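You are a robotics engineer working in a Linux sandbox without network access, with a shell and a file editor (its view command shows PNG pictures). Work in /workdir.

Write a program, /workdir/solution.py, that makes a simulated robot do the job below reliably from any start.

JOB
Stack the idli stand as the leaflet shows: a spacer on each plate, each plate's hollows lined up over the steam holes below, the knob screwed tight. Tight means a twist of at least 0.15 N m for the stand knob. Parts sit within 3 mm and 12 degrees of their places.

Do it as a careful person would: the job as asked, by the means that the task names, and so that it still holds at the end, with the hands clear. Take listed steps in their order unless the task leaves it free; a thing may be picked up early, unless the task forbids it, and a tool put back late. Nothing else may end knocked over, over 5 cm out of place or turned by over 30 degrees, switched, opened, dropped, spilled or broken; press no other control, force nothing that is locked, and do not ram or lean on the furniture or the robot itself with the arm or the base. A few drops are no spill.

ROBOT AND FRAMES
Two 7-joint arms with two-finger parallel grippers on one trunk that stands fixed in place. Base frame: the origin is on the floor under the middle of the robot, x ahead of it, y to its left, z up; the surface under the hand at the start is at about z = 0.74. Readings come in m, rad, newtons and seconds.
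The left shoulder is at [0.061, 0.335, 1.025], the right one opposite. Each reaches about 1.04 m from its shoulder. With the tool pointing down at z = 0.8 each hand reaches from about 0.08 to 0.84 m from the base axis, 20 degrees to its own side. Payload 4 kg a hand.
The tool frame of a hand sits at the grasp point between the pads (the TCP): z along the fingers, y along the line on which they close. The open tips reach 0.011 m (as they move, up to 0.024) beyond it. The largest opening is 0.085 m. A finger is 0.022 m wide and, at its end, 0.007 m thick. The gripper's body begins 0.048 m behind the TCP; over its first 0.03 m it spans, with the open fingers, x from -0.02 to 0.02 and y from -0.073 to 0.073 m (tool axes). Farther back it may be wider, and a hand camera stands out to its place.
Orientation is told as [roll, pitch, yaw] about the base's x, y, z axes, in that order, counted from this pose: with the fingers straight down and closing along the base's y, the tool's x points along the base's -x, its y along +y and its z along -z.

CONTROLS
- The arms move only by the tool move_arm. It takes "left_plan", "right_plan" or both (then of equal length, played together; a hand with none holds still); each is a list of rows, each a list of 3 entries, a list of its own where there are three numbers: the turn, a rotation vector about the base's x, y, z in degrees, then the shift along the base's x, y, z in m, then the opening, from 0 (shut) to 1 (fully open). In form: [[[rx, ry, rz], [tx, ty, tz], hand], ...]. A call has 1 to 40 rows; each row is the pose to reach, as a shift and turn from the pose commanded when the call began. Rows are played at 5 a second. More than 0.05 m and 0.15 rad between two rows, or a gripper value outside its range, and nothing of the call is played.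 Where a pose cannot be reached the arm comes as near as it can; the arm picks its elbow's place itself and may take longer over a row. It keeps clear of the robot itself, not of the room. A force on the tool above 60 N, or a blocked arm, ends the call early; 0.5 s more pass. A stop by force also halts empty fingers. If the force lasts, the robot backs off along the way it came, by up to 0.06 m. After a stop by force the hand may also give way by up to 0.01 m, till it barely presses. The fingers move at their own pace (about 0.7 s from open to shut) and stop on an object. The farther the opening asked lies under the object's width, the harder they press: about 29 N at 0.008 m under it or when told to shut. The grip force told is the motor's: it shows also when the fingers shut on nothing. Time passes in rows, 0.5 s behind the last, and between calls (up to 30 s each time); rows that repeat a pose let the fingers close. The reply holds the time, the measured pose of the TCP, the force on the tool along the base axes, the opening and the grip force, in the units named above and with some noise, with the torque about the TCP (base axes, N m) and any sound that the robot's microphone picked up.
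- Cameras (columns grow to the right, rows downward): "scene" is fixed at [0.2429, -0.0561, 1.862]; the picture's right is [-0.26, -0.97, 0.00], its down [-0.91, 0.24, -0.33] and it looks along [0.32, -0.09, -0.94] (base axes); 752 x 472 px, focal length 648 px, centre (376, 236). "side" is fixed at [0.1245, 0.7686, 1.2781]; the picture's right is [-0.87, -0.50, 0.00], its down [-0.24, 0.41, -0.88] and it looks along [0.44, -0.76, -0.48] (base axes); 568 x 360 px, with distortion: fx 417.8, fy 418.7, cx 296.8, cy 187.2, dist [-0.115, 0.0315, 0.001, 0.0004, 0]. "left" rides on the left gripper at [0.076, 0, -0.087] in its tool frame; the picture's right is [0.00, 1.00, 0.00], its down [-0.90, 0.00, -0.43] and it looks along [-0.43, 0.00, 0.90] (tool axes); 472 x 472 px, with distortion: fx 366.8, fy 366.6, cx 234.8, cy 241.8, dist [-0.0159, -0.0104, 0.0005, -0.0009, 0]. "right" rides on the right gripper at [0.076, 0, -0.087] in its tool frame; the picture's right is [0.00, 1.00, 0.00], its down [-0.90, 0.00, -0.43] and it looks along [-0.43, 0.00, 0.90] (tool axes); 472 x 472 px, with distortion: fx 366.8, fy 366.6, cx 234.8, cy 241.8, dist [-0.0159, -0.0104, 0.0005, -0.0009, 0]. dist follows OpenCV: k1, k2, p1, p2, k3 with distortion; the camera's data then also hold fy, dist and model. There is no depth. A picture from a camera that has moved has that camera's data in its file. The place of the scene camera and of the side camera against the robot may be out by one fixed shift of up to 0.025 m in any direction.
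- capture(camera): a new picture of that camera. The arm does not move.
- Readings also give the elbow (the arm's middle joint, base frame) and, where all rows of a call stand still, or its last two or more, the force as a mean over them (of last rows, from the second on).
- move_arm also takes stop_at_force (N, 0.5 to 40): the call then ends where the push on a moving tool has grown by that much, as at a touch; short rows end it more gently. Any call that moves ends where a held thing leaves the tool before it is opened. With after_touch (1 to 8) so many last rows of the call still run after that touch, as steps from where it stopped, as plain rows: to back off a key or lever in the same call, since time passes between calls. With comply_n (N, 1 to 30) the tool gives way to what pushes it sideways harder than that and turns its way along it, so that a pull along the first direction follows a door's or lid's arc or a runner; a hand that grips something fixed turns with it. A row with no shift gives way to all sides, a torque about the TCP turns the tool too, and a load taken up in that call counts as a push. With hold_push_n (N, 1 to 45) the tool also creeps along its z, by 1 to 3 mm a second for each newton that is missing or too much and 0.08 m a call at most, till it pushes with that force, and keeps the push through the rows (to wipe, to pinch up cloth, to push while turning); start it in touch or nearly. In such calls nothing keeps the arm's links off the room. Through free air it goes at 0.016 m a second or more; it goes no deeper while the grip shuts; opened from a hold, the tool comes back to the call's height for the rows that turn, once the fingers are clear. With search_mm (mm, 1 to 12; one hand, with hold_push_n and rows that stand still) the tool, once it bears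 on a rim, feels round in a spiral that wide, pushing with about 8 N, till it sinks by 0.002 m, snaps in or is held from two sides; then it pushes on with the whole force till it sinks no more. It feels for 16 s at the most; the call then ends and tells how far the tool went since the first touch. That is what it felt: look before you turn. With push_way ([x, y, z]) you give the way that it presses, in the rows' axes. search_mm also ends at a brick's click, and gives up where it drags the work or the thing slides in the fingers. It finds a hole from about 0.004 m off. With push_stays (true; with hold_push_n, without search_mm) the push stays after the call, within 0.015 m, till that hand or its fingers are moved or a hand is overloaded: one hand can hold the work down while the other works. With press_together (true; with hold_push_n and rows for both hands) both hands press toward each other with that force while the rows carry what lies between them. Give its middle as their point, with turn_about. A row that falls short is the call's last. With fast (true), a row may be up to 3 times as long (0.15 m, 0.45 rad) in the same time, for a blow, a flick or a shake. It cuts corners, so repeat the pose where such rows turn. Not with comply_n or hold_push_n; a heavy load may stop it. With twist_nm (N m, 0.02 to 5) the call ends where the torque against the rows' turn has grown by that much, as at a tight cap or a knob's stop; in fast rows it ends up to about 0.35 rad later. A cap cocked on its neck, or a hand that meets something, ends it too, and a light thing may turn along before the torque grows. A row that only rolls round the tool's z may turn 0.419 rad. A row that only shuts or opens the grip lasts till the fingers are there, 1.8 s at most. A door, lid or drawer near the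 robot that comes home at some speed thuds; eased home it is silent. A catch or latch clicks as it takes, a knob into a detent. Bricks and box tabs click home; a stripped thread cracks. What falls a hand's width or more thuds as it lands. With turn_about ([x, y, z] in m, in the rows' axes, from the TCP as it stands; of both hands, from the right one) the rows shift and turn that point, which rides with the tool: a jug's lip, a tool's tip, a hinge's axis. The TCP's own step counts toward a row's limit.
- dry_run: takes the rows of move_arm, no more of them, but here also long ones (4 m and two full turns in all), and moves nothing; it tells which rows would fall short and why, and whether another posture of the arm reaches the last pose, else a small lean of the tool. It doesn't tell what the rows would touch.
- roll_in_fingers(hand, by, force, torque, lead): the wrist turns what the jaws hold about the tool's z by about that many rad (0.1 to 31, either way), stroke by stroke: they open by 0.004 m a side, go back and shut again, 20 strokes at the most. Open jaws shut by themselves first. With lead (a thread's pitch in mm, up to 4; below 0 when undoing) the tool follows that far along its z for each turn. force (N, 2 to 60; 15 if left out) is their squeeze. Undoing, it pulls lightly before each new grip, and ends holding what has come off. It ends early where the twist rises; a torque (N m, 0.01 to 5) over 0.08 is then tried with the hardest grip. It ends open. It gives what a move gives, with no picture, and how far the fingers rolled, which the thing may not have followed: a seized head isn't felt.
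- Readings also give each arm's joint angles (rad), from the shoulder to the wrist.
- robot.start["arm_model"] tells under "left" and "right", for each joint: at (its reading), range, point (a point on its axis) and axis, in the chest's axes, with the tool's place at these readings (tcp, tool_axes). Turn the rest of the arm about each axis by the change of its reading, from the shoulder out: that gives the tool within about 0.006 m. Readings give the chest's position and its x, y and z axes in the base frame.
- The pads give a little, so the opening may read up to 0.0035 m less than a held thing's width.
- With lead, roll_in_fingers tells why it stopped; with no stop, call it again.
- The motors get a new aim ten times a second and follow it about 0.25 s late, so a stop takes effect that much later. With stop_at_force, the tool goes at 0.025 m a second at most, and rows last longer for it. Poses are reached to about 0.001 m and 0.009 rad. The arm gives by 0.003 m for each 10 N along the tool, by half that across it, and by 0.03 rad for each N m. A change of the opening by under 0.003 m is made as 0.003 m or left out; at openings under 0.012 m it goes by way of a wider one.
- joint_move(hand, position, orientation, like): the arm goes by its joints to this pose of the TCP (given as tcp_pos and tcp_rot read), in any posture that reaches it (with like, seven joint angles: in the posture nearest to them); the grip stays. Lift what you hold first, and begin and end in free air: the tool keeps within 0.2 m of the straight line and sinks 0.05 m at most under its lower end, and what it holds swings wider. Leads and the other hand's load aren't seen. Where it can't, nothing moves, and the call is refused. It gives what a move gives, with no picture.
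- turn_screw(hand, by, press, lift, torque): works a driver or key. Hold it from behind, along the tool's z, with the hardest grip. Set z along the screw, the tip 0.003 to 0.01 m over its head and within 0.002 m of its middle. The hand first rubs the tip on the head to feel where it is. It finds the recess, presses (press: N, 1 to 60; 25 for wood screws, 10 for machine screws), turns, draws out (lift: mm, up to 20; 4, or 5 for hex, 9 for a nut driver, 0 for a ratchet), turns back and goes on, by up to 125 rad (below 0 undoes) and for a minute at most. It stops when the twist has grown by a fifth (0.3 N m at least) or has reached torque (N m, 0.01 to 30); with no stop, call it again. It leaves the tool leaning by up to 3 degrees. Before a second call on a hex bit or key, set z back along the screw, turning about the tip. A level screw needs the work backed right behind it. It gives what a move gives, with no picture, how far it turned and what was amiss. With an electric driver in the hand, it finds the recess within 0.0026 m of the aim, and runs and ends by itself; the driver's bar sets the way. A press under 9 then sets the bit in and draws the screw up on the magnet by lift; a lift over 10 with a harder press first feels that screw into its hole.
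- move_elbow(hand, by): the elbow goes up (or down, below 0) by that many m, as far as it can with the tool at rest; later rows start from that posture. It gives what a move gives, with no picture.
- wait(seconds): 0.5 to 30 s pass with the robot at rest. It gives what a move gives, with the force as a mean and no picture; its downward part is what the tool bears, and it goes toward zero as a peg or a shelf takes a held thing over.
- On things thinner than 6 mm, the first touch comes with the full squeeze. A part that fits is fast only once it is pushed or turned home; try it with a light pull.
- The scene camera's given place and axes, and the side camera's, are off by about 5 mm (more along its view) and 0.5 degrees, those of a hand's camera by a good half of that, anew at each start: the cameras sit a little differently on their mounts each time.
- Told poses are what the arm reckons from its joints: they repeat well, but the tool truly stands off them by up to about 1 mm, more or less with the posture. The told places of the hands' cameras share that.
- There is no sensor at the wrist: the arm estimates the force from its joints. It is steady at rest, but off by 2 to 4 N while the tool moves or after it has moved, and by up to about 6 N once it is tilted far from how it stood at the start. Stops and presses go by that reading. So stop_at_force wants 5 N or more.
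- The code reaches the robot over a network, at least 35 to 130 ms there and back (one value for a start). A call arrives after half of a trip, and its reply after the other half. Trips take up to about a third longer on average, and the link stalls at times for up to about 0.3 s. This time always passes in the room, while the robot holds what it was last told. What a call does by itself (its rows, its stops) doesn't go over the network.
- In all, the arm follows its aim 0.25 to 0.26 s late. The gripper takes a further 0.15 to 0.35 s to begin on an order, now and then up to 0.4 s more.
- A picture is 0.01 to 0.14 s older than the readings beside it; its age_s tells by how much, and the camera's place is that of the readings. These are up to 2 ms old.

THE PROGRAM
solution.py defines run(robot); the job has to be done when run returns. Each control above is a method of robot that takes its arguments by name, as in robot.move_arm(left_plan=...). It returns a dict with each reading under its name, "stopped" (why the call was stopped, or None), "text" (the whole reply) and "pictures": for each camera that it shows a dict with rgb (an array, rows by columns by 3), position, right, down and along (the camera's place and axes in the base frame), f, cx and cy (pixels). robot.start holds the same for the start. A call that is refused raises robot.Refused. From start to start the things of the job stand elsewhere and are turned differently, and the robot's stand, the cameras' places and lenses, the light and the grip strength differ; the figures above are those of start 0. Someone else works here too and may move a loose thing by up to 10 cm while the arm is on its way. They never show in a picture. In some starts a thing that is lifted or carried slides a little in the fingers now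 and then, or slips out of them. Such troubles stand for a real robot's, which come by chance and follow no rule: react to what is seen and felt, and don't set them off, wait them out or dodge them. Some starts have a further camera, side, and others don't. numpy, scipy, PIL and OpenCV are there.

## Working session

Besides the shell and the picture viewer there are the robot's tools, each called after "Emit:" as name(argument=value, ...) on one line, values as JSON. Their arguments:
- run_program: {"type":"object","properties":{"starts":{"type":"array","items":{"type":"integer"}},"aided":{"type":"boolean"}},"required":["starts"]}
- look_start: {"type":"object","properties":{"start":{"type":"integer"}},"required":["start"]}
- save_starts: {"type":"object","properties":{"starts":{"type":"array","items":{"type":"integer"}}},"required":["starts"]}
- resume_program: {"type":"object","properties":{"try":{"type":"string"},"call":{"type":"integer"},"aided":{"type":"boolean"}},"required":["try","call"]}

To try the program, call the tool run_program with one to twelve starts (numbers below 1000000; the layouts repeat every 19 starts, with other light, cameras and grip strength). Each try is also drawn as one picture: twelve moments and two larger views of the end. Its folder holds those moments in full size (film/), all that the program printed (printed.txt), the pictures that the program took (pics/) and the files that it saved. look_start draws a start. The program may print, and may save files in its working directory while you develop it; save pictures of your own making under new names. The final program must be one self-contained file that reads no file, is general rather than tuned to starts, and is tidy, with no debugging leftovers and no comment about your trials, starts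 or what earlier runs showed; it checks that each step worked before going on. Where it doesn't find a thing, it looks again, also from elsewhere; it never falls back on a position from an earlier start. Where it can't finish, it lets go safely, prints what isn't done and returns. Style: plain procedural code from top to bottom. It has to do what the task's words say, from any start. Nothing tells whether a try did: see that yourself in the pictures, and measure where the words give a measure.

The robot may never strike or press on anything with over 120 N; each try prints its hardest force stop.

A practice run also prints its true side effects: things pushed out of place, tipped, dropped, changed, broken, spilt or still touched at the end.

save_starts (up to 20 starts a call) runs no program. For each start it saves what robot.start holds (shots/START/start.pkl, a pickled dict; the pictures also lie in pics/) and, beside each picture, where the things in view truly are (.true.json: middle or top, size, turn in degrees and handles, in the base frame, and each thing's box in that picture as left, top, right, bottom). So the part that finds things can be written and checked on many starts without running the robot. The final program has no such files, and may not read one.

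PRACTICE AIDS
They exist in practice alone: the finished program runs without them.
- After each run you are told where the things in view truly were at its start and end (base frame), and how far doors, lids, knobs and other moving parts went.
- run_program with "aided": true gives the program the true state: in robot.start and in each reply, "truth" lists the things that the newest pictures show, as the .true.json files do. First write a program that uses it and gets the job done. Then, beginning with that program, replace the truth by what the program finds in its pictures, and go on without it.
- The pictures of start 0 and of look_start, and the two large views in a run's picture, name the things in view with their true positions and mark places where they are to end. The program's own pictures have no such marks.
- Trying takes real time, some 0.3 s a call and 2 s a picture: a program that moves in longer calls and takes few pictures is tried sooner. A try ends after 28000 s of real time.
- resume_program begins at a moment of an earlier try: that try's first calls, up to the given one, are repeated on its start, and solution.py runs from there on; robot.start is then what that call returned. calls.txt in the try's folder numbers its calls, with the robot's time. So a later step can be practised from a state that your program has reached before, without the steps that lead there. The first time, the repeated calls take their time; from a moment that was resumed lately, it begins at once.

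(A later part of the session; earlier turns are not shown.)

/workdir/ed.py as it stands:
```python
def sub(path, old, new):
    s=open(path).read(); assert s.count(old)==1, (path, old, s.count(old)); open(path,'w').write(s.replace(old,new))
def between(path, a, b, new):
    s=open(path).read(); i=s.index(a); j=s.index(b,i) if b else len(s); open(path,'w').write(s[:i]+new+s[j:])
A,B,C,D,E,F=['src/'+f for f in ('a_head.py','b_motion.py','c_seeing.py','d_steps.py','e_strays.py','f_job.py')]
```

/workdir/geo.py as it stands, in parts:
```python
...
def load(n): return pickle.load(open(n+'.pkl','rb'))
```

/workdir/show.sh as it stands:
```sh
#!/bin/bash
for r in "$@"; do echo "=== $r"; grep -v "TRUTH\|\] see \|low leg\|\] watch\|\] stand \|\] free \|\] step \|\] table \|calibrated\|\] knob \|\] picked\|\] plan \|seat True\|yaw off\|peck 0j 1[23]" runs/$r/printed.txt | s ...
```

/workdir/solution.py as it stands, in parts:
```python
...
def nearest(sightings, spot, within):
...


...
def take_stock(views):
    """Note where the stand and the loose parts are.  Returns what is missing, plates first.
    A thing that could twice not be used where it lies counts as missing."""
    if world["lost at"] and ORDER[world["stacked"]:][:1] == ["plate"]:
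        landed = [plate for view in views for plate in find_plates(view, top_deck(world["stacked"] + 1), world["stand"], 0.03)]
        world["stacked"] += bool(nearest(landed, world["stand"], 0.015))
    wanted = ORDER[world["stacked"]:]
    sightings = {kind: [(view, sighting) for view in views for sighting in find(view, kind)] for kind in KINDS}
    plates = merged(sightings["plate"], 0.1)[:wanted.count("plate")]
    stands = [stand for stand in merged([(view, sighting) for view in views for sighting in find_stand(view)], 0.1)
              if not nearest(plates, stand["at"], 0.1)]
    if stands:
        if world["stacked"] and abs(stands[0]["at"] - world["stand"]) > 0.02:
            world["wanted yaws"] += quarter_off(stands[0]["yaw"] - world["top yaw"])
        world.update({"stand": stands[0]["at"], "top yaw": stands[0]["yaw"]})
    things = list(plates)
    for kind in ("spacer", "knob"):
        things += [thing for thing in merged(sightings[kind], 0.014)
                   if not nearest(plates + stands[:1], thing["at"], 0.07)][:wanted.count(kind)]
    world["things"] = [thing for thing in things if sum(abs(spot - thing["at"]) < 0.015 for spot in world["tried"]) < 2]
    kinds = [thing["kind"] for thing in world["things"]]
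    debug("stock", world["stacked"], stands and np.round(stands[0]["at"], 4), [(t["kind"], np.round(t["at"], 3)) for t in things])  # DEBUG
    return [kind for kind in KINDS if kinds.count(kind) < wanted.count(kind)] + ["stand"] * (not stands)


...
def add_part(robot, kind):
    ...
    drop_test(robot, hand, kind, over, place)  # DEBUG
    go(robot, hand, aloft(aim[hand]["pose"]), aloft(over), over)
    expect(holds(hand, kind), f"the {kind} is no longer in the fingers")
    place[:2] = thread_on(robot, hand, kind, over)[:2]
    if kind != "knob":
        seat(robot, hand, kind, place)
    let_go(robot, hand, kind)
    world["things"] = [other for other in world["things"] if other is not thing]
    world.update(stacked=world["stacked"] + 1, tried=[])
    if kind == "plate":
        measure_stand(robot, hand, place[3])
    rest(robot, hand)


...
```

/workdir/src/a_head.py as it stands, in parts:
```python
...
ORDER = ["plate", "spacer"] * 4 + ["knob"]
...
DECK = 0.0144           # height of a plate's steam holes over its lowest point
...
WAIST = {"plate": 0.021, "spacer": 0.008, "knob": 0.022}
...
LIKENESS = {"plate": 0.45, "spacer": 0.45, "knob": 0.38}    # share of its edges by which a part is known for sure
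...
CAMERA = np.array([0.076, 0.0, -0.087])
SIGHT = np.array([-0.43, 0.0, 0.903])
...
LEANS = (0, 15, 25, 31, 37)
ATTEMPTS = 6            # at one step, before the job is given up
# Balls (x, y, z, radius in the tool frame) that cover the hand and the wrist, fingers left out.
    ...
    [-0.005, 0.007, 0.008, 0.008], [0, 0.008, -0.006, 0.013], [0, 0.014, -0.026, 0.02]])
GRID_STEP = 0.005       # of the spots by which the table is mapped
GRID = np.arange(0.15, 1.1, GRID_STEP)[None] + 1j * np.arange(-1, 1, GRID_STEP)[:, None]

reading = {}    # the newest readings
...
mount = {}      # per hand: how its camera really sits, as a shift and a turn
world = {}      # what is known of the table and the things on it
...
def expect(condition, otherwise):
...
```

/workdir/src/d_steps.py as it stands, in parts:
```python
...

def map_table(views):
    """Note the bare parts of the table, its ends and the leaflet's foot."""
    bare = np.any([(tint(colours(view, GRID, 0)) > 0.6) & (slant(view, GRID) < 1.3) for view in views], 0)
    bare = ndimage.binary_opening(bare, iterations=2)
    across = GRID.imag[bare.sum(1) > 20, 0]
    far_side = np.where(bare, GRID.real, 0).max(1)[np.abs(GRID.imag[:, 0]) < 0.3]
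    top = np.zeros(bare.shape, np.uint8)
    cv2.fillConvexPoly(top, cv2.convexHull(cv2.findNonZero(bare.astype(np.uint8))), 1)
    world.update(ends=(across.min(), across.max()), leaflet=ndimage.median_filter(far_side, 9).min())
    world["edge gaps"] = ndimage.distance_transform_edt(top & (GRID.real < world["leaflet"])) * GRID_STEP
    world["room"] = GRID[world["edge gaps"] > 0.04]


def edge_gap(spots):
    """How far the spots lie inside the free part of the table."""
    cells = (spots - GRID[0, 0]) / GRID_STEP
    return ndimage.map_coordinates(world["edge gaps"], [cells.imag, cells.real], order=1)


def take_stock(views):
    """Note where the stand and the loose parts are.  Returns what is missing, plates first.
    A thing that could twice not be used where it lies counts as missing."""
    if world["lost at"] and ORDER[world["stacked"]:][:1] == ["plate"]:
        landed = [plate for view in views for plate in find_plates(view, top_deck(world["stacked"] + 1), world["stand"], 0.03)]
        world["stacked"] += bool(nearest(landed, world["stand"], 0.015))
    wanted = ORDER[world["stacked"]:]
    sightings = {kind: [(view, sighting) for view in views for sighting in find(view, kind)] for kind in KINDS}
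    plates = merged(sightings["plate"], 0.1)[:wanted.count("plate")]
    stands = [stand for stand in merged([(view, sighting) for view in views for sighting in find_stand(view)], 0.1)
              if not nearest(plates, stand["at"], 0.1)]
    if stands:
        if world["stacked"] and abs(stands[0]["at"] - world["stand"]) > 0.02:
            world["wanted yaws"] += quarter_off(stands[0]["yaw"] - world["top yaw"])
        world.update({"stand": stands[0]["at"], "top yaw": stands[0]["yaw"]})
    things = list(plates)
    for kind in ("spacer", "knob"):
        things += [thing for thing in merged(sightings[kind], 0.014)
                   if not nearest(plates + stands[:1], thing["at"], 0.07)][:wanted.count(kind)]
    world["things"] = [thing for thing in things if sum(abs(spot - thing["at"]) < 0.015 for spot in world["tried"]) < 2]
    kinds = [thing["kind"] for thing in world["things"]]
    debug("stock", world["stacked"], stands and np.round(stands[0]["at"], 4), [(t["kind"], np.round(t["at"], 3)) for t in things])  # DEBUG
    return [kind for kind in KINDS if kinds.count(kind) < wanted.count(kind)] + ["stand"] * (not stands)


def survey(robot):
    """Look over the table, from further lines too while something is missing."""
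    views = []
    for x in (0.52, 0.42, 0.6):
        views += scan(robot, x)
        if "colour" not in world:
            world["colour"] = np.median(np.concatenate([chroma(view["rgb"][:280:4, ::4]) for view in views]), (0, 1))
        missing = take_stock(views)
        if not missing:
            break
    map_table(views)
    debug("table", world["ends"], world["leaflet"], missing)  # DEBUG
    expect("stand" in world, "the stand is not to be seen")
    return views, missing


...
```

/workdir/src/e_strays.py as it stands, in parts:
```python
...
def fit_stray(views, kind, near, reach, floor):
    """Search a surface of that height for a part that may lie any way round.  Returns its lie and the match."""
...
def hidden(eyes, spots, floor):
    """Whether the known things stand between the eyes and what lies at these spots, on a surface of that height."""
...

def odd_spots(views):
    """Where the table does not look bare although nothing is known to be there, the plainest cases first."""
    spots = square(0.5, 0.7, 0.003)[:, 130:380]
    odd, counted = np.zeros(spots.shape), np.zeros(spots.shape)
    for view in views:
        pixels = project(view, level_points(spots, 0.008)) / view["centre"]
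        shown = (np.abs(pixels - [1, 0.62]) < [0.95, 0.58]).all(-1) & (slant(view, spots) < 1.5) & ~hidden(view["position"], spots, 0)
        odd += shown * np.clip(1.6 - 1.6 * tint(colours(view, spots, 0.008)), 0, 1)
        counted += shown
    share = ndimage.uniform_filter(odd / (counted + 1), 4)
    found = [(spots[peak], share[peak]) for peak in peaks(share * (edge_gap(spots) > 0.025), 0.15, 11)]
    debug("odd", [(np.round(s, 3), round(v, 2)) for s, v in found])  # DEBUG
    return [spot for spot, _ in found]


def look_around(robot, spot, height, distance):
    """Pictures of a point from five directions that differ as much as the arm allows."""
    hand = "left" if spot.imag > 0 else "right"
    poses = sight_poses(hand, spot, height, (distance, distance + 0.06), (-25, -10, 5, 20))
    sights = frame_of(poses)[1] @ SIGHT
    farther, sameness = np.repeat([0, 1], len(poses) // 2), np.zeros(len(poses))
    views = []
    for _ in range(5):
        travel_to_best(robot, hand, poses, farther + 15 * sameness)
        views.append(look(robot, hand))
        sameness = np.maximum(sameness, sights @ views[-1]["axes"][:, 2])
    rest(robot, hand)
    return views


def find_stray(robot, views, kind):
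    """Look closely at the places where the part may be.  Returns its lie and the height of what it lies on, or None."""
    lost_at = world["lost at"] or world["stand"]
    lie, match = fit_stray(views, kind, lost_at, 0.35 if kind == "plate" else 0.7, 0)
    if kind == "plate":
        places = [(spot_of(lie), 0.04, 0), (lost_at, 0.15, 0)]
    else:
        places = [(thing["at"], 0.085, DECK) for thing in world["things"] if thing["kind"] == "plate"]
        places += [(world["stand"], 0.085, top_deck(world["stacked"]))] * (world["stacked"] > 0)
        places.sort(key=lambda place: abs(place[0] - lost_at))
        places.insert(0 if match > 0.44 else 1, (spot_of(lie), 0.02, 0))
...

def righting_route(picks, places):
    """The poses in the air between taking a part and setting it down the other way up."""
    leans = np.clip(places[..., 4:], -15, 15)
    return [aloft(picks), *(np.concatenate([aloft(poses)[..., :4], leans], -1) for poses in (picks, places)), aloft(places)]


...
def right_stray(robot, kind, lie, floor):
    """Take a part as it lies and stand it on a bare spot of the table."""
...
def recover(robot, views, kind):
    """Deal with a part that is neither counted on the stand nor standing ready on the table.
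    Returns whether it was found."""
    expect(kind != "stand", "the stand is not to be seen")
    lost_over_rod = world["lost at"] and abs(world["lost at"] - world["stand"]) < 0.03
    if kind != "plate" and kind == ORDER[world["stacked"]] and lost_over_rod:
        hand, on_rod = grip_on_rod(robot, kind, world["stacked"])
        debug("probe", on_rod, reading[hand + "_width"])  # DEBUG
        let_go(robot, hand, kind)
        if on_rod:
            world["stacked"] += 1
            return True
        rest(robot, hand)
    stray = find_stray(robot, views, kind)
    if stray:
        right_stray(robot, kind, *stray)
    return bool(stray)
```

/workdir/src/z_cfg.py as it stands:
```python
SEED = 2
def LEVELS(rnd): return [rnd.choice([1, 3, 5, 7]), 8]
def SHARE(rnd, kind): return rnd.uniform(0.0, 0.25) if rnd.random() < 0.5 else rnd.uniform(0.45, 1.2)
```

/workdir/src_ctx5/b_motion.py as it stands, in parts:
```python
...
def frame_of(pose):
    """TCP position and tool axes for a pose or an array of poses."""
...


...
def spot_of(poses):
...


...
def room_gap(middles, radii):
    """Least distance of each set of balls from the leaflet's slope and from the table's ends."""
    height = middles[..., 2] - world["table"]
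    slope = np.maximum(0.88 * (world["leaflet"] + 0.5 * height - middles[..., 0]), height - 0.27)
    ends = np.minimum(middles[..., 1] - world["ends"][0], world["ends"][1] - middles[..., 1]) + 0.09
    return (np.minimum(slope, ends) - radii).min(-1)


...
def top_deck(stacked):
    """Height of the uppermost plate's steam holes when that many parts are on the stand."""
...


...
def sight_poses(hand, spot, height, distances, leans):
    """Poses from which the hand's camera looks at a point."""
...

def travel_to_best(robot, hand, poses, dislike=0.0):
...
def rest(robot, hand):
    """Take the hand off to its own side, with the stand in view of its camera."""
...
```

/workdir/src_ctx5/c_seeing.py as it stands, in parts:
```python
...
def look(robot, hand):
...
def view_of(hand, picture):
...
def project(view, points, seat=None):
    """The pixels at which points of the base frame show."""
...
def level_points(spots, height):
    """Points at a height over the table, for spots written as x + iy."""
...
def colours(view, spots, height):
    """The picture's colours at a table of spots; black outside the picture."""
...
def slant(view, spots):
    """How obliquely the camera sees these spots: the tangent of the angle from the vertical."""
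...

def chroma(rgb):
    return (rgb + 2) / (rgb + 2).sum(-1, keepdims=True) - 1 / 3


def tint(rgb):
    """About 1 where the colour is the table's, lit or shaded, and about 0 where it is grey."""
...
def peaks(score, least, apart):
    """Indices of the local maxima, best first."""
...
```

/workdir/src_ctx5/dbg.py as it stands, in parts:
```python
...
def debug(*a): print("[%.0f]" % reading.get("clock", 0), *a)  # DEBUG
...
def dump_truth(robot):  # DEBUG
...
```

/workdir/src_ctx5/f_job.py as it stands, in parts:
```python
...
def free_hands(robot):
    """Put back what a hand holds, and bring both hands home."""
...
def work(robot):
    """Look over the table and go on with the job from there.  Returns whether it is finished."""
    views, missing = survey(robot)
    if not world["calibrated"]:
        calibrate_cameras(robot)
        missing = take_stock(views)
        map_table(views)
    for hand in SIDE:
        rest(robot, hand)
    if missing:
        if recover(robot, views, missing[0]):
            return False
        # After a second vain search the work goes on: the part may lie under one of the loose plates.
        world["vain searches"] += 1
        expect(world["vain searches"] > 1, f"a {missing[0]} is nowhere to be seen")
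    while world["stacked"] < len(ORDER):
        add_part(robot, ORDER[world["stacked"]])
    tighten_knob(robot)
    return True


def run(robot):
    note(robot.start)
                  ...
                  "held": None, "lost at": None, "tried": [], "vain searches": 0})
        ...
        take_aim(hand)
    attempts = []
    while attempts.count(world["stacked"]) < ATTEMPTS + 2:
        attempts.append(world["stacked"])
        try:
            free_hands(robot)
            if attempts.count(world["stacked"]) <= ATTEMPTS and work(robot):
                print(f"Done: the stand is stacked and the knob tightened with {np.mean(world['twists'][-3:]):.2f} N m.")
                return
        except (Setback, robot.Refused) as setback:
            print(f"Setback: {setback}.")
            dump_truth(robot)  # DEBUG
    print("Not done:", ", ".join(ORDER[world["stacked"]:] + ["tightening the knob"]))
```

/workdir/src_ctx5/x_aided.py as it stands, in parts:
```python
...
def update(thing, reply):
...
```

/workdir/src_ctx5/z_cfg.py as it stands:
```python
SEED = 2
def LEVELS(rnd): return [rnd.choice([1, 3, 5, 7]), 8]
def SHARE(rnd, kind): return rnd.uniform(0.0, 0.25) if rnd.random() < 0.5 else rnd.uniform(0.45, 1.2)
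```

View /workdir/v/odd.png

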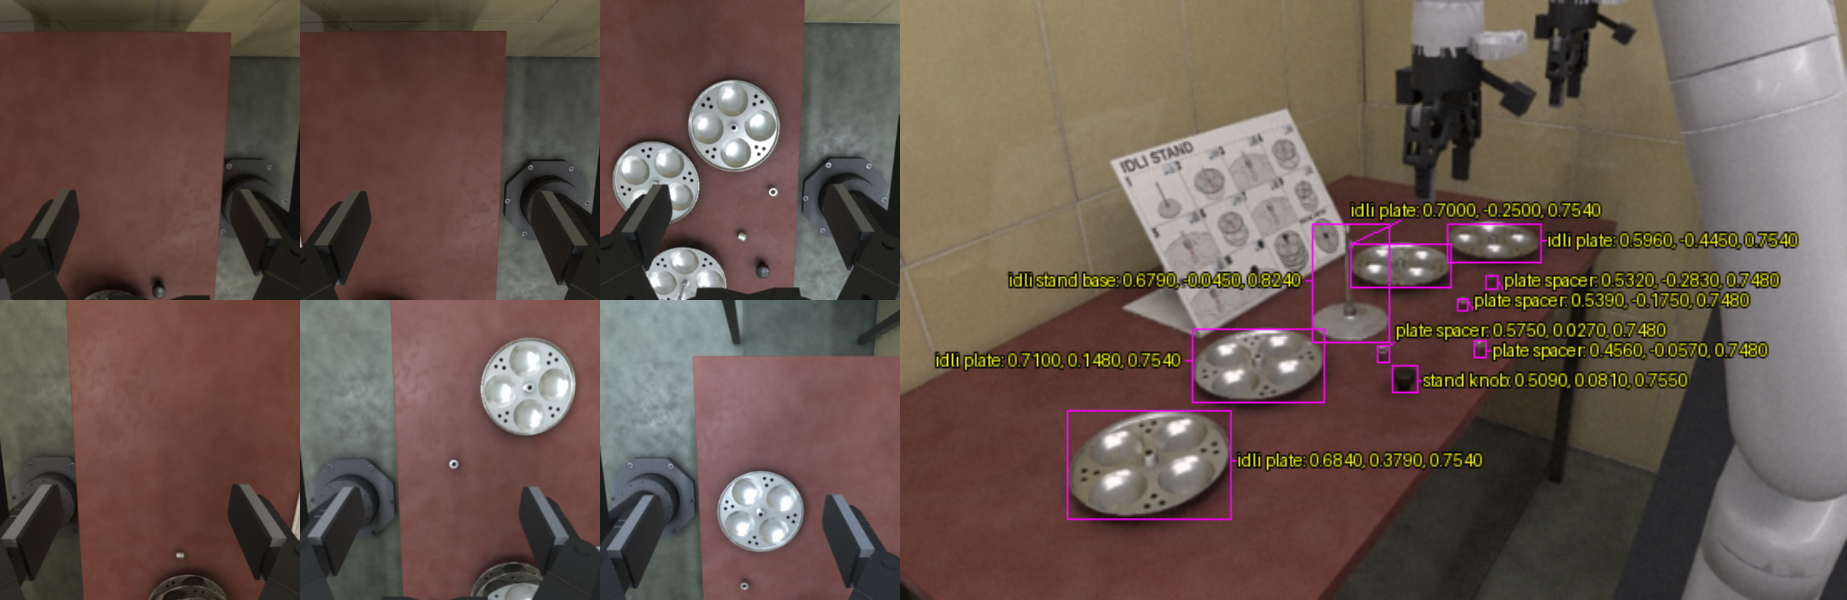

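```bash
cd /workdir && cat > t_wall.py <<'EOF'
from t_odd import *
import glob,os
seen=set()
for f in sorted(glob.glob('runs/0[12]*_start*/log.pkl'))[::-1]:
    st=f.split('/')[1].split('_')[1]
    if st in seen: continue
    L=pickle.load(open(f,'rb'))
    es=[e for e in L if e['tag']=='scan'][:8]
    if len(es)<8 or 'png' not in es[0]['pic']: continue
    seen.add(st)
    e=L[-1]; mount.update(e['mount']); world.update(table=e['table'],colour=e['colour'])
    views=[]
    for e in es:
        e['pic']['rgb']=cv2.imdecode(e['pic']['png'],1); views.append(view_of(e['hand'],e['pic']))
    yes=np.zeros(GRID.shape); n=np.zeros(GRID.shape)
    for view in views:
        pixels = project(view, level_points(GRID, 0)) / view["centre"]
        shown = (np.abs(pixels - [1, 0.62]) < [0.95, 0.58]).all(-1) & (slant(view, GRID) < 1.5)
        c=colours(view, GRID, 0); ch=chroma(c); t=tint(c)
        cos=t*np.linalg.norm(world['colour'])/(np.linalg.norm(ch,axis=-1)+1e-9)
        n+=shown; yes+=shown*(t > 0.6)*(cos>0.93)
    bare=yes>0.5*n
    across = GRID.imag[bare.sum(1) > 30, 0]
    mid=np.abs(GRID.imag[:,0])<0.45
    front=np.where(bare,GRID.real,9).min(1)[mid]
    far=np.where(bare,GRID.real,0).max(1)[np.abs(GRID.imag[:,0])<0.3]
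    out=[]
    for v,s in ((views[0],1),(views[4],-1)):
        ys=s*np.arange(0.5,1.3,0.005); 
        sp=(0.15+1j*ys)[None]
        c=colours(v,sp,-world['table'])[0]
        ok=c.sum(1)>0; och=(chroma(c)[:,0]-chroma(c)[:,2]>0.11)&ok
        k=np.nonzero(np.convolve(och,np.ones(6),'valid')>=6)[0]
        out.append((round(ys[k[0]],2) if len(k) else None, round(ys[ok][-1],2)))
    print(st,'ends',np.round([across.min(),across.max()],3),'front',np.round(np.percentile(front,[10,50,90]),3),'leaf',round(ndimage.median_filter(far,9).min(),3),'walls',out, np.round(world['colour'],3))
    del L
EOF
python t_wall.py
```

```text
start9 ends [-0.625  0.67 ] front [0.41  0.415 0.415] leaf 0.82 walls [(None, 1.0), (-0.87, -1.01)] [ 0.055 -0.018 -0.038]Traceback (most recent call last):
  File "/workdir/t_wall.py", line 35, in <module>
    print(st,'ends',np.round([across.min(),across.max()],3),'front',np.round(np.percentile(front,[10,50,90]),3),'leaf',round(ndimage.median_filter(far,9).min(),3),'walls',out, np.round(world['colour'],3))
                              ~~~~~~~~~~^^
    return umr_minimum(a, axis, None, out, keepdims, initial, where)
ValueError: zero-size array to reduction operation minimum which has no identity
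```

```bash
cd /workdir && sed -i 's/\*(cos>0.93)//; s/>0.11)&ok/>0.09)\&ok/' t_wall.py && python - <<'EOF'
s=open('/workdir/t_wall.py').read()
s=s.replace("np.round(world['colour'],3))","[np.round(np.median(np.concatenate([chroma(v['rgb'][:280:4, ::4]) for v in vs]),(0,1)),3) for vs in (views[:4],views[4:])])")
open('/workdir/t_wall.py','w').write(s)
EOF
python t_wall.py
```

```text
start9 ends [-0.67  0.67] front [0.41  0.415 0.415] leaf 0.82 walls [(None, 1.0), (-0.76, -1.01)] [array([ 0.06, -0.03, -0.03], dtype=float32), array([ 0.051, -0.005, -0.05 ], dtype=float32)]
start2 ends [-0.675  0.58 ] front [0.41  0.41  0.415] leaf 0.63 walls [(None, 1.0), (None, -1.01)] [array([-0.003, -0.005, -0.003], dtype=float32), array([ 0.023, -0.004, -0.026], dtype=float32)]
start17 ends [-0.67   0.665] front [0.31  0.315 0.315] leaf 0.725 walls [(0.5, 1.0), (-0.5, -1.0)] [array([ 0.104, -0.037, -0.067], dtype=float32), array([ 0.104, -0.039, -0.069], dtype=float32)]
start15 ends [-0.67   0.675] front [0.26  0.265 0.265] leaf 0.715 walls [(0.5, 1.01), (-0.5, -1.0)] [array([ 0.11 , -0.046, -0.064], dtype=float32), array([ 0.111, -0.047, -0.064], dtype=float32)]
start14 ends [-0.675  0.58 ] front [0.315 0.315 0.315] leaf 0.755 walls [(0.5, 1.01), (-0.5, -1.01)] [array([ 0.091, -0.036, -0.056], dtype=float32), array([ 0.09 , -0.036, -0.054], dtype=float32)]
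start11 ends [-0.675  0.66 ] front [0.36  0.36  0.365] leaf 0.82 walls [(0.5, 0.98), (-0.5, -1.01)] [array([ 0.104, -0.037, -0.067], dtype=float32), array([ 0.094, -0.034, -0.064], dtype=float32)]
start6 ends [-0.675  0.67 ] front [0.26  0.265 0.265] leaf 0.705 walls [(0.65, 1.01), (-0.5, -1.01)] [array([ 0.11 , -0.042, -0.068], dtype=float32), array([ 0.107, -0.039, -0.068], dtype=float32)]
start5 ends [-0.665  0.63 ] front [0.22  0.41  0.415] leaf 0.81 walls [(None, 0.99), (-0.86, -1.0)] [array([ 0.052, -0.009, -0.052], dtype=float32), array([ 0.058, -0.008, -0.059], dtype=float32)]
start10 ends [-0.665  0.665] front [0.26  0.265 0.265] leaf 0.73 walls [(0.5, 1.0), (-0.5, -1.0)] [array([ 0.112, -0.044, -0.067], dtype=float32), array([ 0.101, -0.041, -0.061], dtype=float32)]
start1 ends [-0.67  0.63] front [0.31  0.315 0.315] leaf 0.765 walls [(0.5, 1.0), (-0.5, -1.0)] [array([ 0.105, -0.041, -0.064], dtype=float32), array([ 0.097, -0.043, -0.054], dtype=float32)]
start4 ends [-0.665  0.63 ] front [0.315 0.315 0.315] leaf 0.755 walls [(0.61, 1.0), (-0.5, -0.99)] [array([ 0.071, -0.033, -0.039], dtype=float32), array([ 0.079, -0.037, -0.042], dtype=float32)]
start16 ends [-0.665  0.665] front [0.26  0.265 0.265] leaf 0.71 walls [(0.5, 1.0), (-0.5, -0.99)] [array([ 0.088, -0.039, -0.049], dtype=float32), array([ 0.088, -0.042, -0.047], dtype=float32)]
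start8 ends [-0.67   0.675] front [0.265 0.265 0.265] leaf 0.695 walls [(0.5, 1.01), (-0.5, -1.01)] [array([ 0.09 , -0.041, -0.049], dtype=float32), array([ 0.101, -0.045, -0.056], dtype=float32)]
start7 ends [-0.63   0.675] front [0.315 0.315 0.315] leaf 0.76 walls [(0.56, 1.0), (-0.57, -1.0)] [array([ 0.097, -0.039, -0.058], dtype=float32), array([ 0.09 , -0.036, -0.057], dtype=float32)]
start13 ends [-0.63  0.67] front [0.31  0.315 0.315] leaf 0.785 walls [(0.5, 1.0), (-0.5, -1.01)] [array([ 0.095, -0.04 , -0.056], dtype=float32), array([ 0.08 , -0.034, -0.049], dtype=float32)]
start12 ends [-0.67  0.63] front [0.36  0.36  0.365] leaf 0.815 walls [(0.5, 1.01), (-0.5, -1.0)] [array([ 0.082, -0.031, -0.051], dtype=float32), array([ 0.099, -0.035, -0.065], dtype=float32)]
start0 ends [-0.67  0.63] front [0.41 0.41 0.41] leaf 0.815 walls [(None, 1.01), (-0.86, -1.0)] [array([ 0.028, -0.008, -0.033], dtype=float32), array([ 0.052, -0.019, -0.042], dtype=float32)]
start3 ends [-0.67  0.63] front [0.26  0.265 0.265] leaf 0.69 walls [(0.55, 1.0), (-0.5, -0.99)] [array([ 0.096, -0.039, -0.057], dtype=float32), array([ 0.082, -0.034, -0.048], dtype=float32)]
```

```bash
cd /workdir && python - <<'EOF'
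from ed import *
between(D,'def map_table(views):','def edge_gap','''def table_colour(views):
    """The chroma of the more colourful half of what lies under the hands' way: the parts are grey, the table is not."""
    strip = (np.abs(GRID.real - 0.55) < 0.1) & (np.abs(GRID.imag) < 0.5)
    seen = np.concatenate([chroma(colours(view, GRID, 0))[strip & in_view(view, GRID, 0)] for view in views])
    strength = np.linalg.norm(seen, axis=1)
    return np.median(seen[strength > np.percentile(strength, 30)], 0)


def map_table(views):
    """Note how far the table reaches to the front and to the sides, and where the leaflet's foot begins."""
    votes = np.zeros(GRID.shape)
    for view in views:
        rgb = colours(view, GRID, 0)
        other_hue = np.linalg.norm(chroma(rgb) - tint(rgb)[..., None] * world["colour"], axis=-1)
        alike = (tint(rgb) > 0.5) & (other_hue < 0.35 * tint(rgb) * np.linalg.norm(world["colour"]))
        votes += in_view(view, GRID, 0) * (alike - 0.4)
    bare = ndimage.binary_opening(votes > 0, iterations=2)
    across = GRID.imag[bare.sum(1) > 30, 0]
    expect(len(across), "the table is not to be seen")
    middle = np.abs(GRID.imag[:, 0]) < 0.3
    world.update(ends=(across.min(), across.max()), front=np.median(np.where(bare, GRID.real, 1).min(1)[middle]),
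                 leaflet=ndimage.median_filter(np.where(bare, GRID.real, 0).max(1)[middle], 9).min())
    world["room"] = GRID[edge_gap(GRID) > 0.04]


''')
between(D,'def edge_gap','def take_stock','''def edge_gap(spots):
    """How far the spots lie inside the free part of the table."""
    return np.minimum.reduce([spots.real - world["front"], world["leaflet"] - spots.real,
                              spots.imag - world["ends"][0], world["ends"][1] - spots.imag])


''')
sub(D,'''np.median(np.concatenate([chroma(view["rgb"][:280:4, ::4]) for view in views]), (0, 1))''','table_colour(views)')
sub(C,'''def chroma(rgb):''','''def in_view(view, spots, height):
    """Whether the spots show, not too obliquely, in the part of the picture that is clear of the fingers."""
    pixels = project(view, level_points(spots, height)) / view["centre"]
    return (np.abs(pixels - [1, 0.62]) < [0.95, 0.58]).all(-1) & (slant(view, spots) < 1.5)


def chroma(rgb):''')
sub(E,'''        pixels = project(view, level_points(spots, 0.008)) / view["centre"]
        shown = (np.abs(pixels - [1, 0.62]) < [0.95, 0.58]).all(-1) & (slant(view, spots) < 1.5) & ~hidden(view["position"], spots, 0)
''','''        shown = in_view(view, spots, 0.008) & ~hidden(view["position"], spots, 0)
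''')
sub(A,'''GRID_STEP = 0.005       # of the spots by which the table is mapped
GRID = np.arange(0.15, 1.1, GRID_STEP)[None] + 1j * np.arange(-1, 1, GRID_STEP)[:, None]
''','''GRID = np.arange(0.15, 1.1, 0.005)[None] + 1j * np.arange(-1, 1, 0.005)[:, None]    # spots by which the table is mapped
''')
EOF
cat > t_wall.py <<'EOF'
from t_odd import *
import glob,os
seen=set()
for f in sorted(glob.glob('runs/0[12]*_start*/log.pkl'))[::-1]:
    st=f.split('/')[1].split('_')[1]
    if st in seen: continue
    L=pickle.load(open(f,'rb'))
    es=[e for e in L if e['tag']=='scan'][:8]
    if len(es)<8 or 'png' not in es[0]['pic']: continue
    seen.add(st)
    e=L[-1]; mount.update(e['mount']); world.update(table=e['table'])
    views=[]
    for e in es:
        e['pic']['rgb']=cv2.imdecode(e['pic']['png'],1); views.append(view_of(e['hand'],e['pic']))
    world['colour']=table_colour(views); map_table(views)
    out=[]
    for v,s in ((views[0],1),(views[4],-1)):
        ys=s*np.arange(0.5,1.3,0.005); 
        sp=(world['front']-0.3+1j*ys)[None]
        c=colours(v,sp,-world['table'])[0]
        ok=c.sum(1)>0; och=(chroma(c)[:,0]-chroma(c)[:,2]>0.07)&ok&(chroma(c)[:,1]>-0.01)
        k=np.nonzero(np.convolve(och,np.ones(6),'valid')>=6)[0]
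        out.append((round(ys[k[0]],2) if len(k) else None))
    old=[l for l in open(f.replace('log.pkl','printed.txt')) if '] table' in l][0].split('table')[1]
    import re
    print(st,'ends',np.round(world['ends'],3),'front',round(world['front'],3),'leaf',round(world['leaflet'],3),'walls',out, np.round(world['colour'],3), 'old',[round(float(x),3) for x in re.findall(r'-?\d\.\d+',old)])
    del L
EOF
python t_wall.py
```

```text
start9 ends [-0.625  0.67 ] front 0.415 leaf 0.82 walls [None, -0.76] [ 0.094 -0.04  -0.053] old [-0.68, 0.68, 0.85]
start2 ends [-0.67   0.575] front 0.41 leaf 0.63 walls [None, -0.91] [ 0.078 -0.04  -0.038] old [-0.685, 0.58, 0.89]
start17 ends [-0.63   0.665] front 0.31 leaf 0.725 walls [None, -0.87] [ 0.117 -0.042 -0.075] old [-0.68, 0.68, 0.725]
start15 ends [-0.67   0.675] front 0.26 leaf 0.715 walls [None, None] [ 0.115 -0.048 -0.067] old [-0.68, 0.675, 0.72]
start14 ends [-0.675  0.58 ] front 0.315 leaf 0.755 walls [None, None] [ 0.101 -0.04  -0.061] old [-0.68, 0.57, 0.76]
start11 ends [-0.625  0.66 ] front 0.36 leaf 0.82 walls [None, -0.75] [ 0.108 -0.039 -0.069] old [-0.68, 0.68, 0.82]
start6 ends [-0.675  0.67 ] front 0.265 leaf 0.705 walls [None, None] [ 0.115 -0.043 -0.072] old [-0.68, 0.675, 0.705]
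start5 ends [-0.665  0.63 ] front 0.415 leaf 0.61 walls [None, -0.85] [ 0.114 -0.041 -0.073] old [-0.68, 0.635, 0.865]
start10 ends [-0.665  0.665] front 0.265 leaf 0.73 walls [None, None] [ 0.112 -0.044 -0.067] old [-0.68, 0.68, 0.735]
start1 ends [-0.67  0.63] front 0.31 leaf 0.765 walls [None, None] [ 0.111 -0.046 -0.065] old [-0.685, 0.635, 0.765]
start4 ends [-0.665  0.63 ] front 0.315 leaf 0.755 walls [None, None] [ 0.086 -0.039 -0.047] old [-0.68, 0.635, 0.76]
start16 ends [-0.665  0.665] front 0.26 leaf 0.71 walls [None, None] [ 0.094 -0.042 -0.052] old [-0.68, 0.68, 0.72]
start8 ends [-0.67   0.675] front 0.265 leaf 0.695 walls [None, None] [ 0.103 -0.045 -0.058] old [-0.68, 0.675, 0.7]
start7 ends [-0.625  0.675] front 0.315 leaf 0.765 walls [None, -0.87] [ 0.101 -0.04  -0.061] old [-0.63, 0.685, 0.765]
start13 ends [-0.625  0.67 ] front 0.31 leaf 0.79 walls [None, -0.87] [ 0.086 -0.036 -0.05 ] old [-0.62, 0.685, 0.795]
start12 ends [-0.67  0.63] front 0.36 leaf 0.815 walls [None, -0.69] [ 0.109 -0.04  -0.069] old [-0.68, 0.63, 0.835]
start0 ends [-0.67  0.63] front 0.41 leaf 0.815 walls [None, -0.85] [ 0.101 -0.045 -0.057] old [-0.68, 0.63, 0.83]
start3 ends [-0.67  0.63] front 0.265 leaf 0.69 walls [None, None] [ 0.096 -0.038 -0.057] old [-0.68, 0.635, 0.69]
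```

```bash
cd /workdir && python - <<'EOF'
from ed import *
between(D,'def map_table(views):','def edge_gap','''def map_table(views):
    """Note how far the table reaches to the front and to the sides, and where the leaflet's foot begins."""
    votes, glimpsed = np.zeros(GRID.shape), np.zeros(GRID.shape, bool)
    for view in views:
        rgb = colours(view, GRID, 0)
        other_hue = np.linalg.norm(chroma(rgb) - tint(rgb)[..., None] * world["colour"], axis=-1)
        alike = (tint(rgb) > 0.55) & (other_hue < 0.35 * tint(rgb) * np.linalg.norm(world["colour"]))
        votes += in_view(view, GRID, 0) * (alike - 0.4)
        glimpsed |= alike & (slant(view, GRID) < 1.3)
    bare, glimpsed = (ndimage.binary_opening(mask, iterations=2) for mask in (votes > 0, glimpsed))
    across, middle = GRID.imag[bare.sum(1) > 30, 0], np.abs(GRID.imag[:, 0]) < 0.3
    expect(len(across), "the table is not to be seen")
    world.update(ends=(across.min(), across.max()), front=np.median(np.where(bare, GRID.real, 1).min(1)[middle]),
                 leaflet=ndimage.median_filter(np.where(glimpsed, GRID.real, 0).max(1)[middle], 9).min())
    world["room"] = GRID[edge_gap(GRID) > 0.04]


''')
sub(B,'middles[..., 1]) + 0.09','middles[..., 1]) + 0.12')
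EOF
python t_wall.py | cut -d' ' -f1-11,17-; python t_odd.py
```

```text
start9 ends [-0.625  0.67 ] front 0.415 leaf 0.85 walls  -0.053] old [-0.68, 0.68, 0.85]
start2 ends [-0.67   0.575] front 0.41 leaf 0.885 walls  -0.038] old [-0.685, 0.58, 0.89]
start17 ends [-0.63   0.665] front 0.31 leaf 0.725 walls -0.075] old [-0.68, 0.68, 0.725]
start15 ends [-0.67   0.675] front 0.26 leaf 0.72 walls -0.067] old [-0.68, 0.675, 0.72]
start14 ends [-0.675  0.58 ] front 0.315 leaf 0.755 walls  -0.061] old [-0.68, 0.57, 0.76]
start11 ends [-0.625  0.66 ] front 0.36 leaf 0.825 walls -0.069] old [-0.68, 0.68, 0.82]
start6 ends [-0.675  0.67 ] front 0.265 leaf 0.71 walls -0.072] old [-0.68, 0.675, 0.705]
start5 ends [-0.665  0.63 ] front 0.415 leaf 0.865 walls -0.073] old [-0.68, 0.635, 0.865]
start10 ends [-0.665  0.665] front 0.265 leaf 0.73 walls [None, old [-0.68, 0.68, 0.735]
start1 ends [-0.67   0.625] front 0.31 leaf 0.765 walls -0.065] old [-0.685, 0.635, 0.765]
start4 ends [-0.665  0.63 ] front 0.315 leaf 0.755 walls -0.047] old [-0.68, 0.635, 0.76]
start16 ends [-0.665  0.665] front 0.26 leaf 0.715 walls [None, old [-0.68, 0.68, 0.72]
start8 ends [-0.67   0.675] front 0.265 leaf 0.695 walls -0.058] old [-0.68, 0.675, 0.7]
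start7 ends [-0.625  0.675] front 0.315 leaf 0.765 walls [None, -0.061] old [-0.63, 0.685, 0.765]
start13 ends [-0.625  0.67 ] front 0.31 leaf 0.79 walls -0.05 ] old [-0.62, 0.685, 0.795]
start12 ends [-0.67  0.63] front 0.36 leaf 0.835 walls [None, -0.069] old [-0.68, 0.63, 0.835]
start0 ends [-0.67  0.63] front 0.41 leaf 0.835 walls [None, old [-0.68, 0.63, 0.83]
start3 ends [-0.67  0.63] front 0.265 leaf 0.69 walls [None, old [-0.68, 0.635, 0.69]
024_start11 1115 ['spacer'] 0.8250000000000006 (-0.6249999999999997, 0.6650000000000014) [('spacer', [0.589, 0.143, 0.749], 90)]
[1112] odd [((0.59+0.147j), 0.78), ((0.527-0.051j), 0.22), ((0.44-0.192j), 0.19)]
0.7
024_start14 855 ['knob'] 0.7550000000000006 (-0.6799999999999997, 0.5800000000000014) [('knob', [0.451, -0.023, 0.754], 66)]
[852] odd [((0.452-0.015j), 0.84), ((0.398-0.183j), 0.22), ((0.389-0.345j), 0.19), ((0.434-0.183j), 0.18), ((0.38+0.462j), 0.17), ((0.377+0.444j), 0.17), ((0.356+0.444j), 0.16), ((0.41-0.081j), 0.15), ((0.467-0.183j), 0.15)]
0.6
024_start17 468 ['spacer'] 0.7250000000000005 (-0.6299999999999997, 0.6650000000000014) [('spacer', [0.434, 0.054, 0.749], 90)]
[465] odd [((0.434+0.054j), 0.8), ((0.395-0.189j), 0.22), ((0.443+0.453j), 0.2), ((0.467-0.03j), 0.2), ((0.455+0.432j), 0.19), ((0.476+0.417j), 0.19), ((0.497+0.405j), 0.19), ((0.401-0.027j), 0.17), ((0.35+0.528j), 0.16), ((0.341-0.237j), 0.15), ((0.35+0.144j), 0.15), ((0.344-0.198j), 0.15)]
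0.8
024_start15 907 ['knob'] 0.7450000000000006 (-0.6699999999999997, 0.6750000000000016) [('knob', [0.498, -0.241, 0.754], 66)]
[904] odd [((0.719+0.159j), 0.87), ((0.497-0.234j), 0.75), ((0.302+0.48j), 0.29), ((0.329+0.483j), 0.28), ((0.332+0.516j), 0.26), ((0.329+0.537j), 0.26), ((0.356-0.222j), 0.23), ((0.458+0.492j), 0.21), ((0.347-0.063j), 0.19), ((0.389-0.072j), 0.19), ((0.482+0.555j), 0.18), ((0.413-0.201j), 0.17)]
0.6
024_start9 592 ['spacer'] 0.8500000000000006 (-0.6249999999999997, 0.6700000000000015) []
[589] odd []
0.8
024_start9 1217 [] 0.8500000000000006 (-0.6249999999999997, 0.6700000000000015) [('knob', [0.538, 0.038, 0.756], 180)]
[1215] odd []
0.7
023_start9 567 ['spacer'] 0.8500000000000006 (-0.6249999999999997, 0.6700000000000015) [('spacer', [0.552, -0.067, 0.749], 90)]
[564] odd [((0.554-0.063j), 0.85)]
0.8Traceback (most recent call last):
  File "/workdir/t_odd.py", line 21, in <module>
    case(run,t)
    ~~~~^^^^^^^
  File "/workdir/t_odd.py", line 14, in case
    missing=take_stock(views); map_table(views); debug=d
                               ~~~~~~~~~^^^^^^^
  File "<string>", line 675, in map_table
  File "<string>", line 85, in expect
Setback: the table is not to be seen
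```

```bash
cd /workdir && python - <<'EOF'
from ed import *
between(E,'def odd_spots(views):','def righting_route','''def odd_spots(views):
    """Small patches where the table does not look bare although nothing is known to be there, the plainest first."""
    odd, counted = np.zeros(GRID.shape), np.zeros(GRID.shape)
    for view in views:
        shown = in_view(view, GRID, 0.008) & ~hidden(view["position"], GRID, 0)
        odd += shown * np.clip(1.6 - 1.6 * tint(colours(view, GRID, 0.008)), 0, 1)
        counted += shown
    share = odd / (counted + 1)
    score = (ndimage.uniform_filter(share, 3) - 1.5 * ndimage.uniform_filter(share, 15)) * (edge_gap(GRID) > 0.012)
    debug("odd", [(np.round(GRID[peak], 3), round(score[peak], 2)) for peak in peaks(score, 0.1, 9)])  # DEBUG
    return [GRID[peak] for peak in peaks(score, 0.2, 9)]


def look_around(robot, kind, spot, floor, distance):
    """Pictures of a place where a part may lie, from five directions that differ as much as the arm allows."""
    hand = "left" if spot.imag > 0 else "right"
    poses = sight_poses(hand, spot, floor + WAIST[kind], (distance, distance + 0.06), (-25, -10, 5, 20))
    tcps, axes = frame_of(poses)
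    dislike = np.repeat([0, 1], len(poses) // 2) + 8 * hidden(tcps + axes @ CAMERA, spot, floor)
    sameness, views = np.zeros(len(poses)), []
    for _ in range(5):
        travel_to_best(robot, hand, poses, dislike + 15 * sameness)
        views.append(look(robot, hand))
        sameness = np.maximum(sameness, axes @ SIGHT @ views[-1]["axes"][:, 2])
    rest(robot, hand)
    return views


def find_stray(robot, views, kind):
    """Look closely at the places where the part may be.  Returns its lie and the height of what it lies on, or None."""
    lost_at = world["lost at"] or world["stand"]
    if kind == "plate":
        places = [(spot_of(fit_stray(views, kind, lost_at, 0.35, 0)[0]), 0.04, 0), (lost_at, 0.15, 0)]
    else:
        decks = [(thing["at"], 0.085, DECK) for thing in world["things"] if thing["kind"] == "plate"]
        decks += [(world["stand"], 0.085, top_deck(world["stacked"]))] * (world["stacked"] > 0)
        places = [(spot, 0.022, 0) for spot in odd_spots(views)[:2]] + sorted(decks, key=lambda deck: abs(deck[0] - lost_at))
    best, best_match = None, LIKENESS[kind] - 0.07
    while places and best_match < LIKENESS[kind]:
        spot, reach, floor = places.pop(0)
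        views = look_around(robot, kind, spot, floor, 0.3 + reach if kind == "plate" else 0.24)
        lie, match = fit_stray(views, kind, spot, reach, floor)
        if match > best_match:
            best, best_match = (lie, floor), match
        if floor:
            places += [(beside, 0.022, 0) for beside in odd_spots(views) if abs(beside - spot) < 0.14][:1]
    return best


''')
sub(A,'ATTEMPTS = 6            # at one step, before the job is given up','''ATTEMPTS = 10           # at one step, before the job is given up
SEARCHES = 4            # in vain for a missing part, before the job is given up''')
sub(F,'''        if recover(robot, views, missing[0]):
            return False
''','''        if recover(robot, views, missing[0]):
            world["vain searches"] = 0
            return False
''')
between(F,'    attempts = []\n',None,'''    attempts = []
    while attempts.count(world["stacked"]) < ATTEMPTS and world["vain searches"] < SEARCHES:
        attempts.append(world["stacked"])
        try:
            free_hands(robot)
            if work(robot):
                print(f"Done: the stand is stacked and the knob tightened with {np.mean(world['twists'][-3:]):.2f} N m.")
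                return
        except (Setback, robot.Refused, ValueError) as setback:
            print(f"Setback: {setback}.")
            traceback.print_exc() if isinstance(setback, ValueError) else dump_truth(robot)  # DEBUG
    try:
        free_hands(robot)
    except (Setback, robot.Refused) as setback:
        print(f"Setback: {setback}.")
    print("Not done:", ", ".join(ORDER[world["stacked"]:] + ["tightening the knob"]))
''')
sub('t_odd.py',"    missing=take_stock(views)","    world['colour']=table_colour(views); missing=take_stock(views)")
EOF
python t_odd.py; cat src/z_dbg.py
```

```text
024_start11 1115 ['spacer'] 0.8250000000000006 (-0.6249999999999997, 0.6650000000000014) [('spacer', [0.589, 0.143, 0.749], 90)]
[1112] odd [((0.59+0.145j), 0.67), ((0.515-0.035j), 0.16)]
0.4
024_start14 855 [] 0.7550000000000006 (-0.6799999999999997, 0.5800000000000014) [('knob', [0.451, -0.023, 0.754], 66)]
[852] odd []
0.4
024_start17 468 ['spacer'] 0.7250000000000005 (-0.6299999999999997, 0.6650000000000014) [('spacer', [0.434, 0.054, 0.749], 90)]
[465] odd [((0.435+0.055j), 0.52), ((0.51+0.4j), 0.13)]
0.5
024_start15 907 [] 0.7450000000000006 (-0.6699999999999997, 0.6750000000000016) [('knob', [0.498, -0.241, 0.754], 66)]
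[904] odd [((0.72+0.16j), 0.36), ((0.49-0.255j), 0.14), ((0.725+0.105j), 0.1)]
0.4
024_start9 592 ['spacer'] 0.8500000000000006 (-0.6249999999999997, 0.6700000000000015) []
[589] odd [((0.69+0.415j), 0.14), ((0.63+0.155j), 0.14), ((0.59+0.57j), 0.12), ((0.58+0.545j), 0.12), ((0.745+0.43j), 0.11), ((0.705+0.625j), 0.1), ((0.475-0.02j), 0.1)]
0.5
024_start9 1217 [] 0.8500000000000006 (-0.6249999999999997, 0.6700000000000015) [('knob', [0.538, 0.038, 0.756], 180)]
[1215] odd [((0.63+0.155j), 0.15), ((0.56+0.065j), 0.11)]
0.4
023_start9 567 ['spacer'] 0.8500000000000006 (-0.6249999999999997, 0.6700000000000015) [('spacer', [0.552, -0.067, 0.749], 90)]
[564] odd [((0.555-0.065j), 0.64), ((0.635+0.15j), 0.13), ((0.58+0.545j), 0.12), ((0.59+0.57j), 0.11), ((0.695+0.415j), 0.11), ((0.705+0.625j), 0.1), ((0.745+0.43j), 0.1)]
0.5
023_start2 301 ['spacer'] 0.8850000000000007 (-0.6699999999999997, 0.5750000000000015) [('spacer', [0.536, -0.19, 0.749], 90)]
[298] odd [((0.535-0.19j), 0.62), ((0.495+0.165j), 0.19), ((0.465+0.32j), 0.17), ((0.64-0.39j), 0.12), ((0.49-0.35j), 0.12), ((0.575+0.155j), 0.11), ((0.55+0.15j), 0.11)]
0.6
023_start1 809 ['spacer'] 0.7650000000000006 (-0.6699999999999997, 0.6300000000000014) [('spacer', [0.499, 0.056, 0.749], 90)]
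[806] odd [((0.5+0.055j), 0.6)]
0.5
023_start5 530 ['spacer'] 0.8650000000000007 (-0.6699999999999997, 0.6300000000000014) [('spacer', [0.886, -0.081, 0.009], 90)]
[527] odd []
0.4
job = run  # DEBUG
def run(robot):  # DEBUG
    try: job(robot)  # DEBUG
    finally: pickle.dump(LOG, open("log.pkl", "wb"))  # DEBUG
```

```bash
cd /workdir && python - <<'EOF'
from ed import *
sub(D,'''    A thing that could twice not be used where it lies counts as missing."""''','''    A thing that could twice not be used where it lies counts as missing, and so does a knob that fell:
    from above it looks much the same any way up."""''')
sub(D,'''    for kind in ("spacer", "knob"):
        things +=''','''    for kind in ["spacer"] + ["knob"] * (not (world["lost at"] and wanted == ["knob"])):
        things +=''')
sub(D,'''    world.update(stacked=world["stacked"] + 1, tried=[])
''','''    world.update({"stacked": world["stacked"] + 1, "tried": [], "lost at": None})
''')
sub(D,'''        world["stacked"] += bool(nearest(landed, world["stand"], 0.015))
''','''        if nearest(landed, world["stand"], 0.015):
            world.update({"stacked": world["stacked"] + 1, "lost at": None})
''')
between(E,'''        if on_rod:
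''',None,'''        if on_rod:
            world.update({"stacked": world["stacked"] + 1, "lost at": None})
            return True
        rest(robot, hand)
    lie, floor = find_stray(robot, views, kind)
    if kind == "knob" and world["lost at"] and (lie is None or lie[5] > 0.9 and not floor):
        world["lost at"] = None
    elif lie is not None:
        right_stray(robot, kind, lie, floor)
    return lie is not None
''')
sub(E,'''Returns its lie and the height of what it lies on, or None."""''','''Returns its lie, or None, and the height of what it lies on."""''')
sub(E,'best, best_match = None, LIKENESS[kind] - 0.07','best, best_match = (None, 0), LIKENESS[kind] - 0.07')
EOF
sed -n '/^def recover/,$p' src/e_strays.py; python build.py; cat src/z_drop.py src/z_cfg.py >> solution.py; python -c "compile(open('solution.py').read(),'s','exec')"
```

```text
def recover(robot, views, kind):
    """Deal with a part that is neither counted on the stand nor standing ready on the table.
    Returns whether it was found."""
    expect(kind != "stand", "the stand is not to be seen")
    lost_over_rod = world["lost at"] and abs(world["lost at"] - world["stand"]) < 0.03
    if kind != "plate" and kind == ORDER[world["stacked"]] and lost_over_rod:
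        hand, on_rod = grip_on_rod(robot, kind, world["stacked"])
        debug("probe", on_rod, reading[hand + "_width"])  # DEBUG
        let_go(robot, hand, kind)
        if on_rod:
            world.update({"stacked": world["stacked"] + 1, "lost at": None})
            return True
        rest(robot, hand)
    lie, floor = find_stray(robot, views, kind)
    if kind == "knob" and world["lost at"] and (lie is None or lie[5] > 0.9 and not floor):
        world["lost at"] = None
    elif lie is not None:
        right_stray(robot, kind, lie, floor)
    return lie is not None
```

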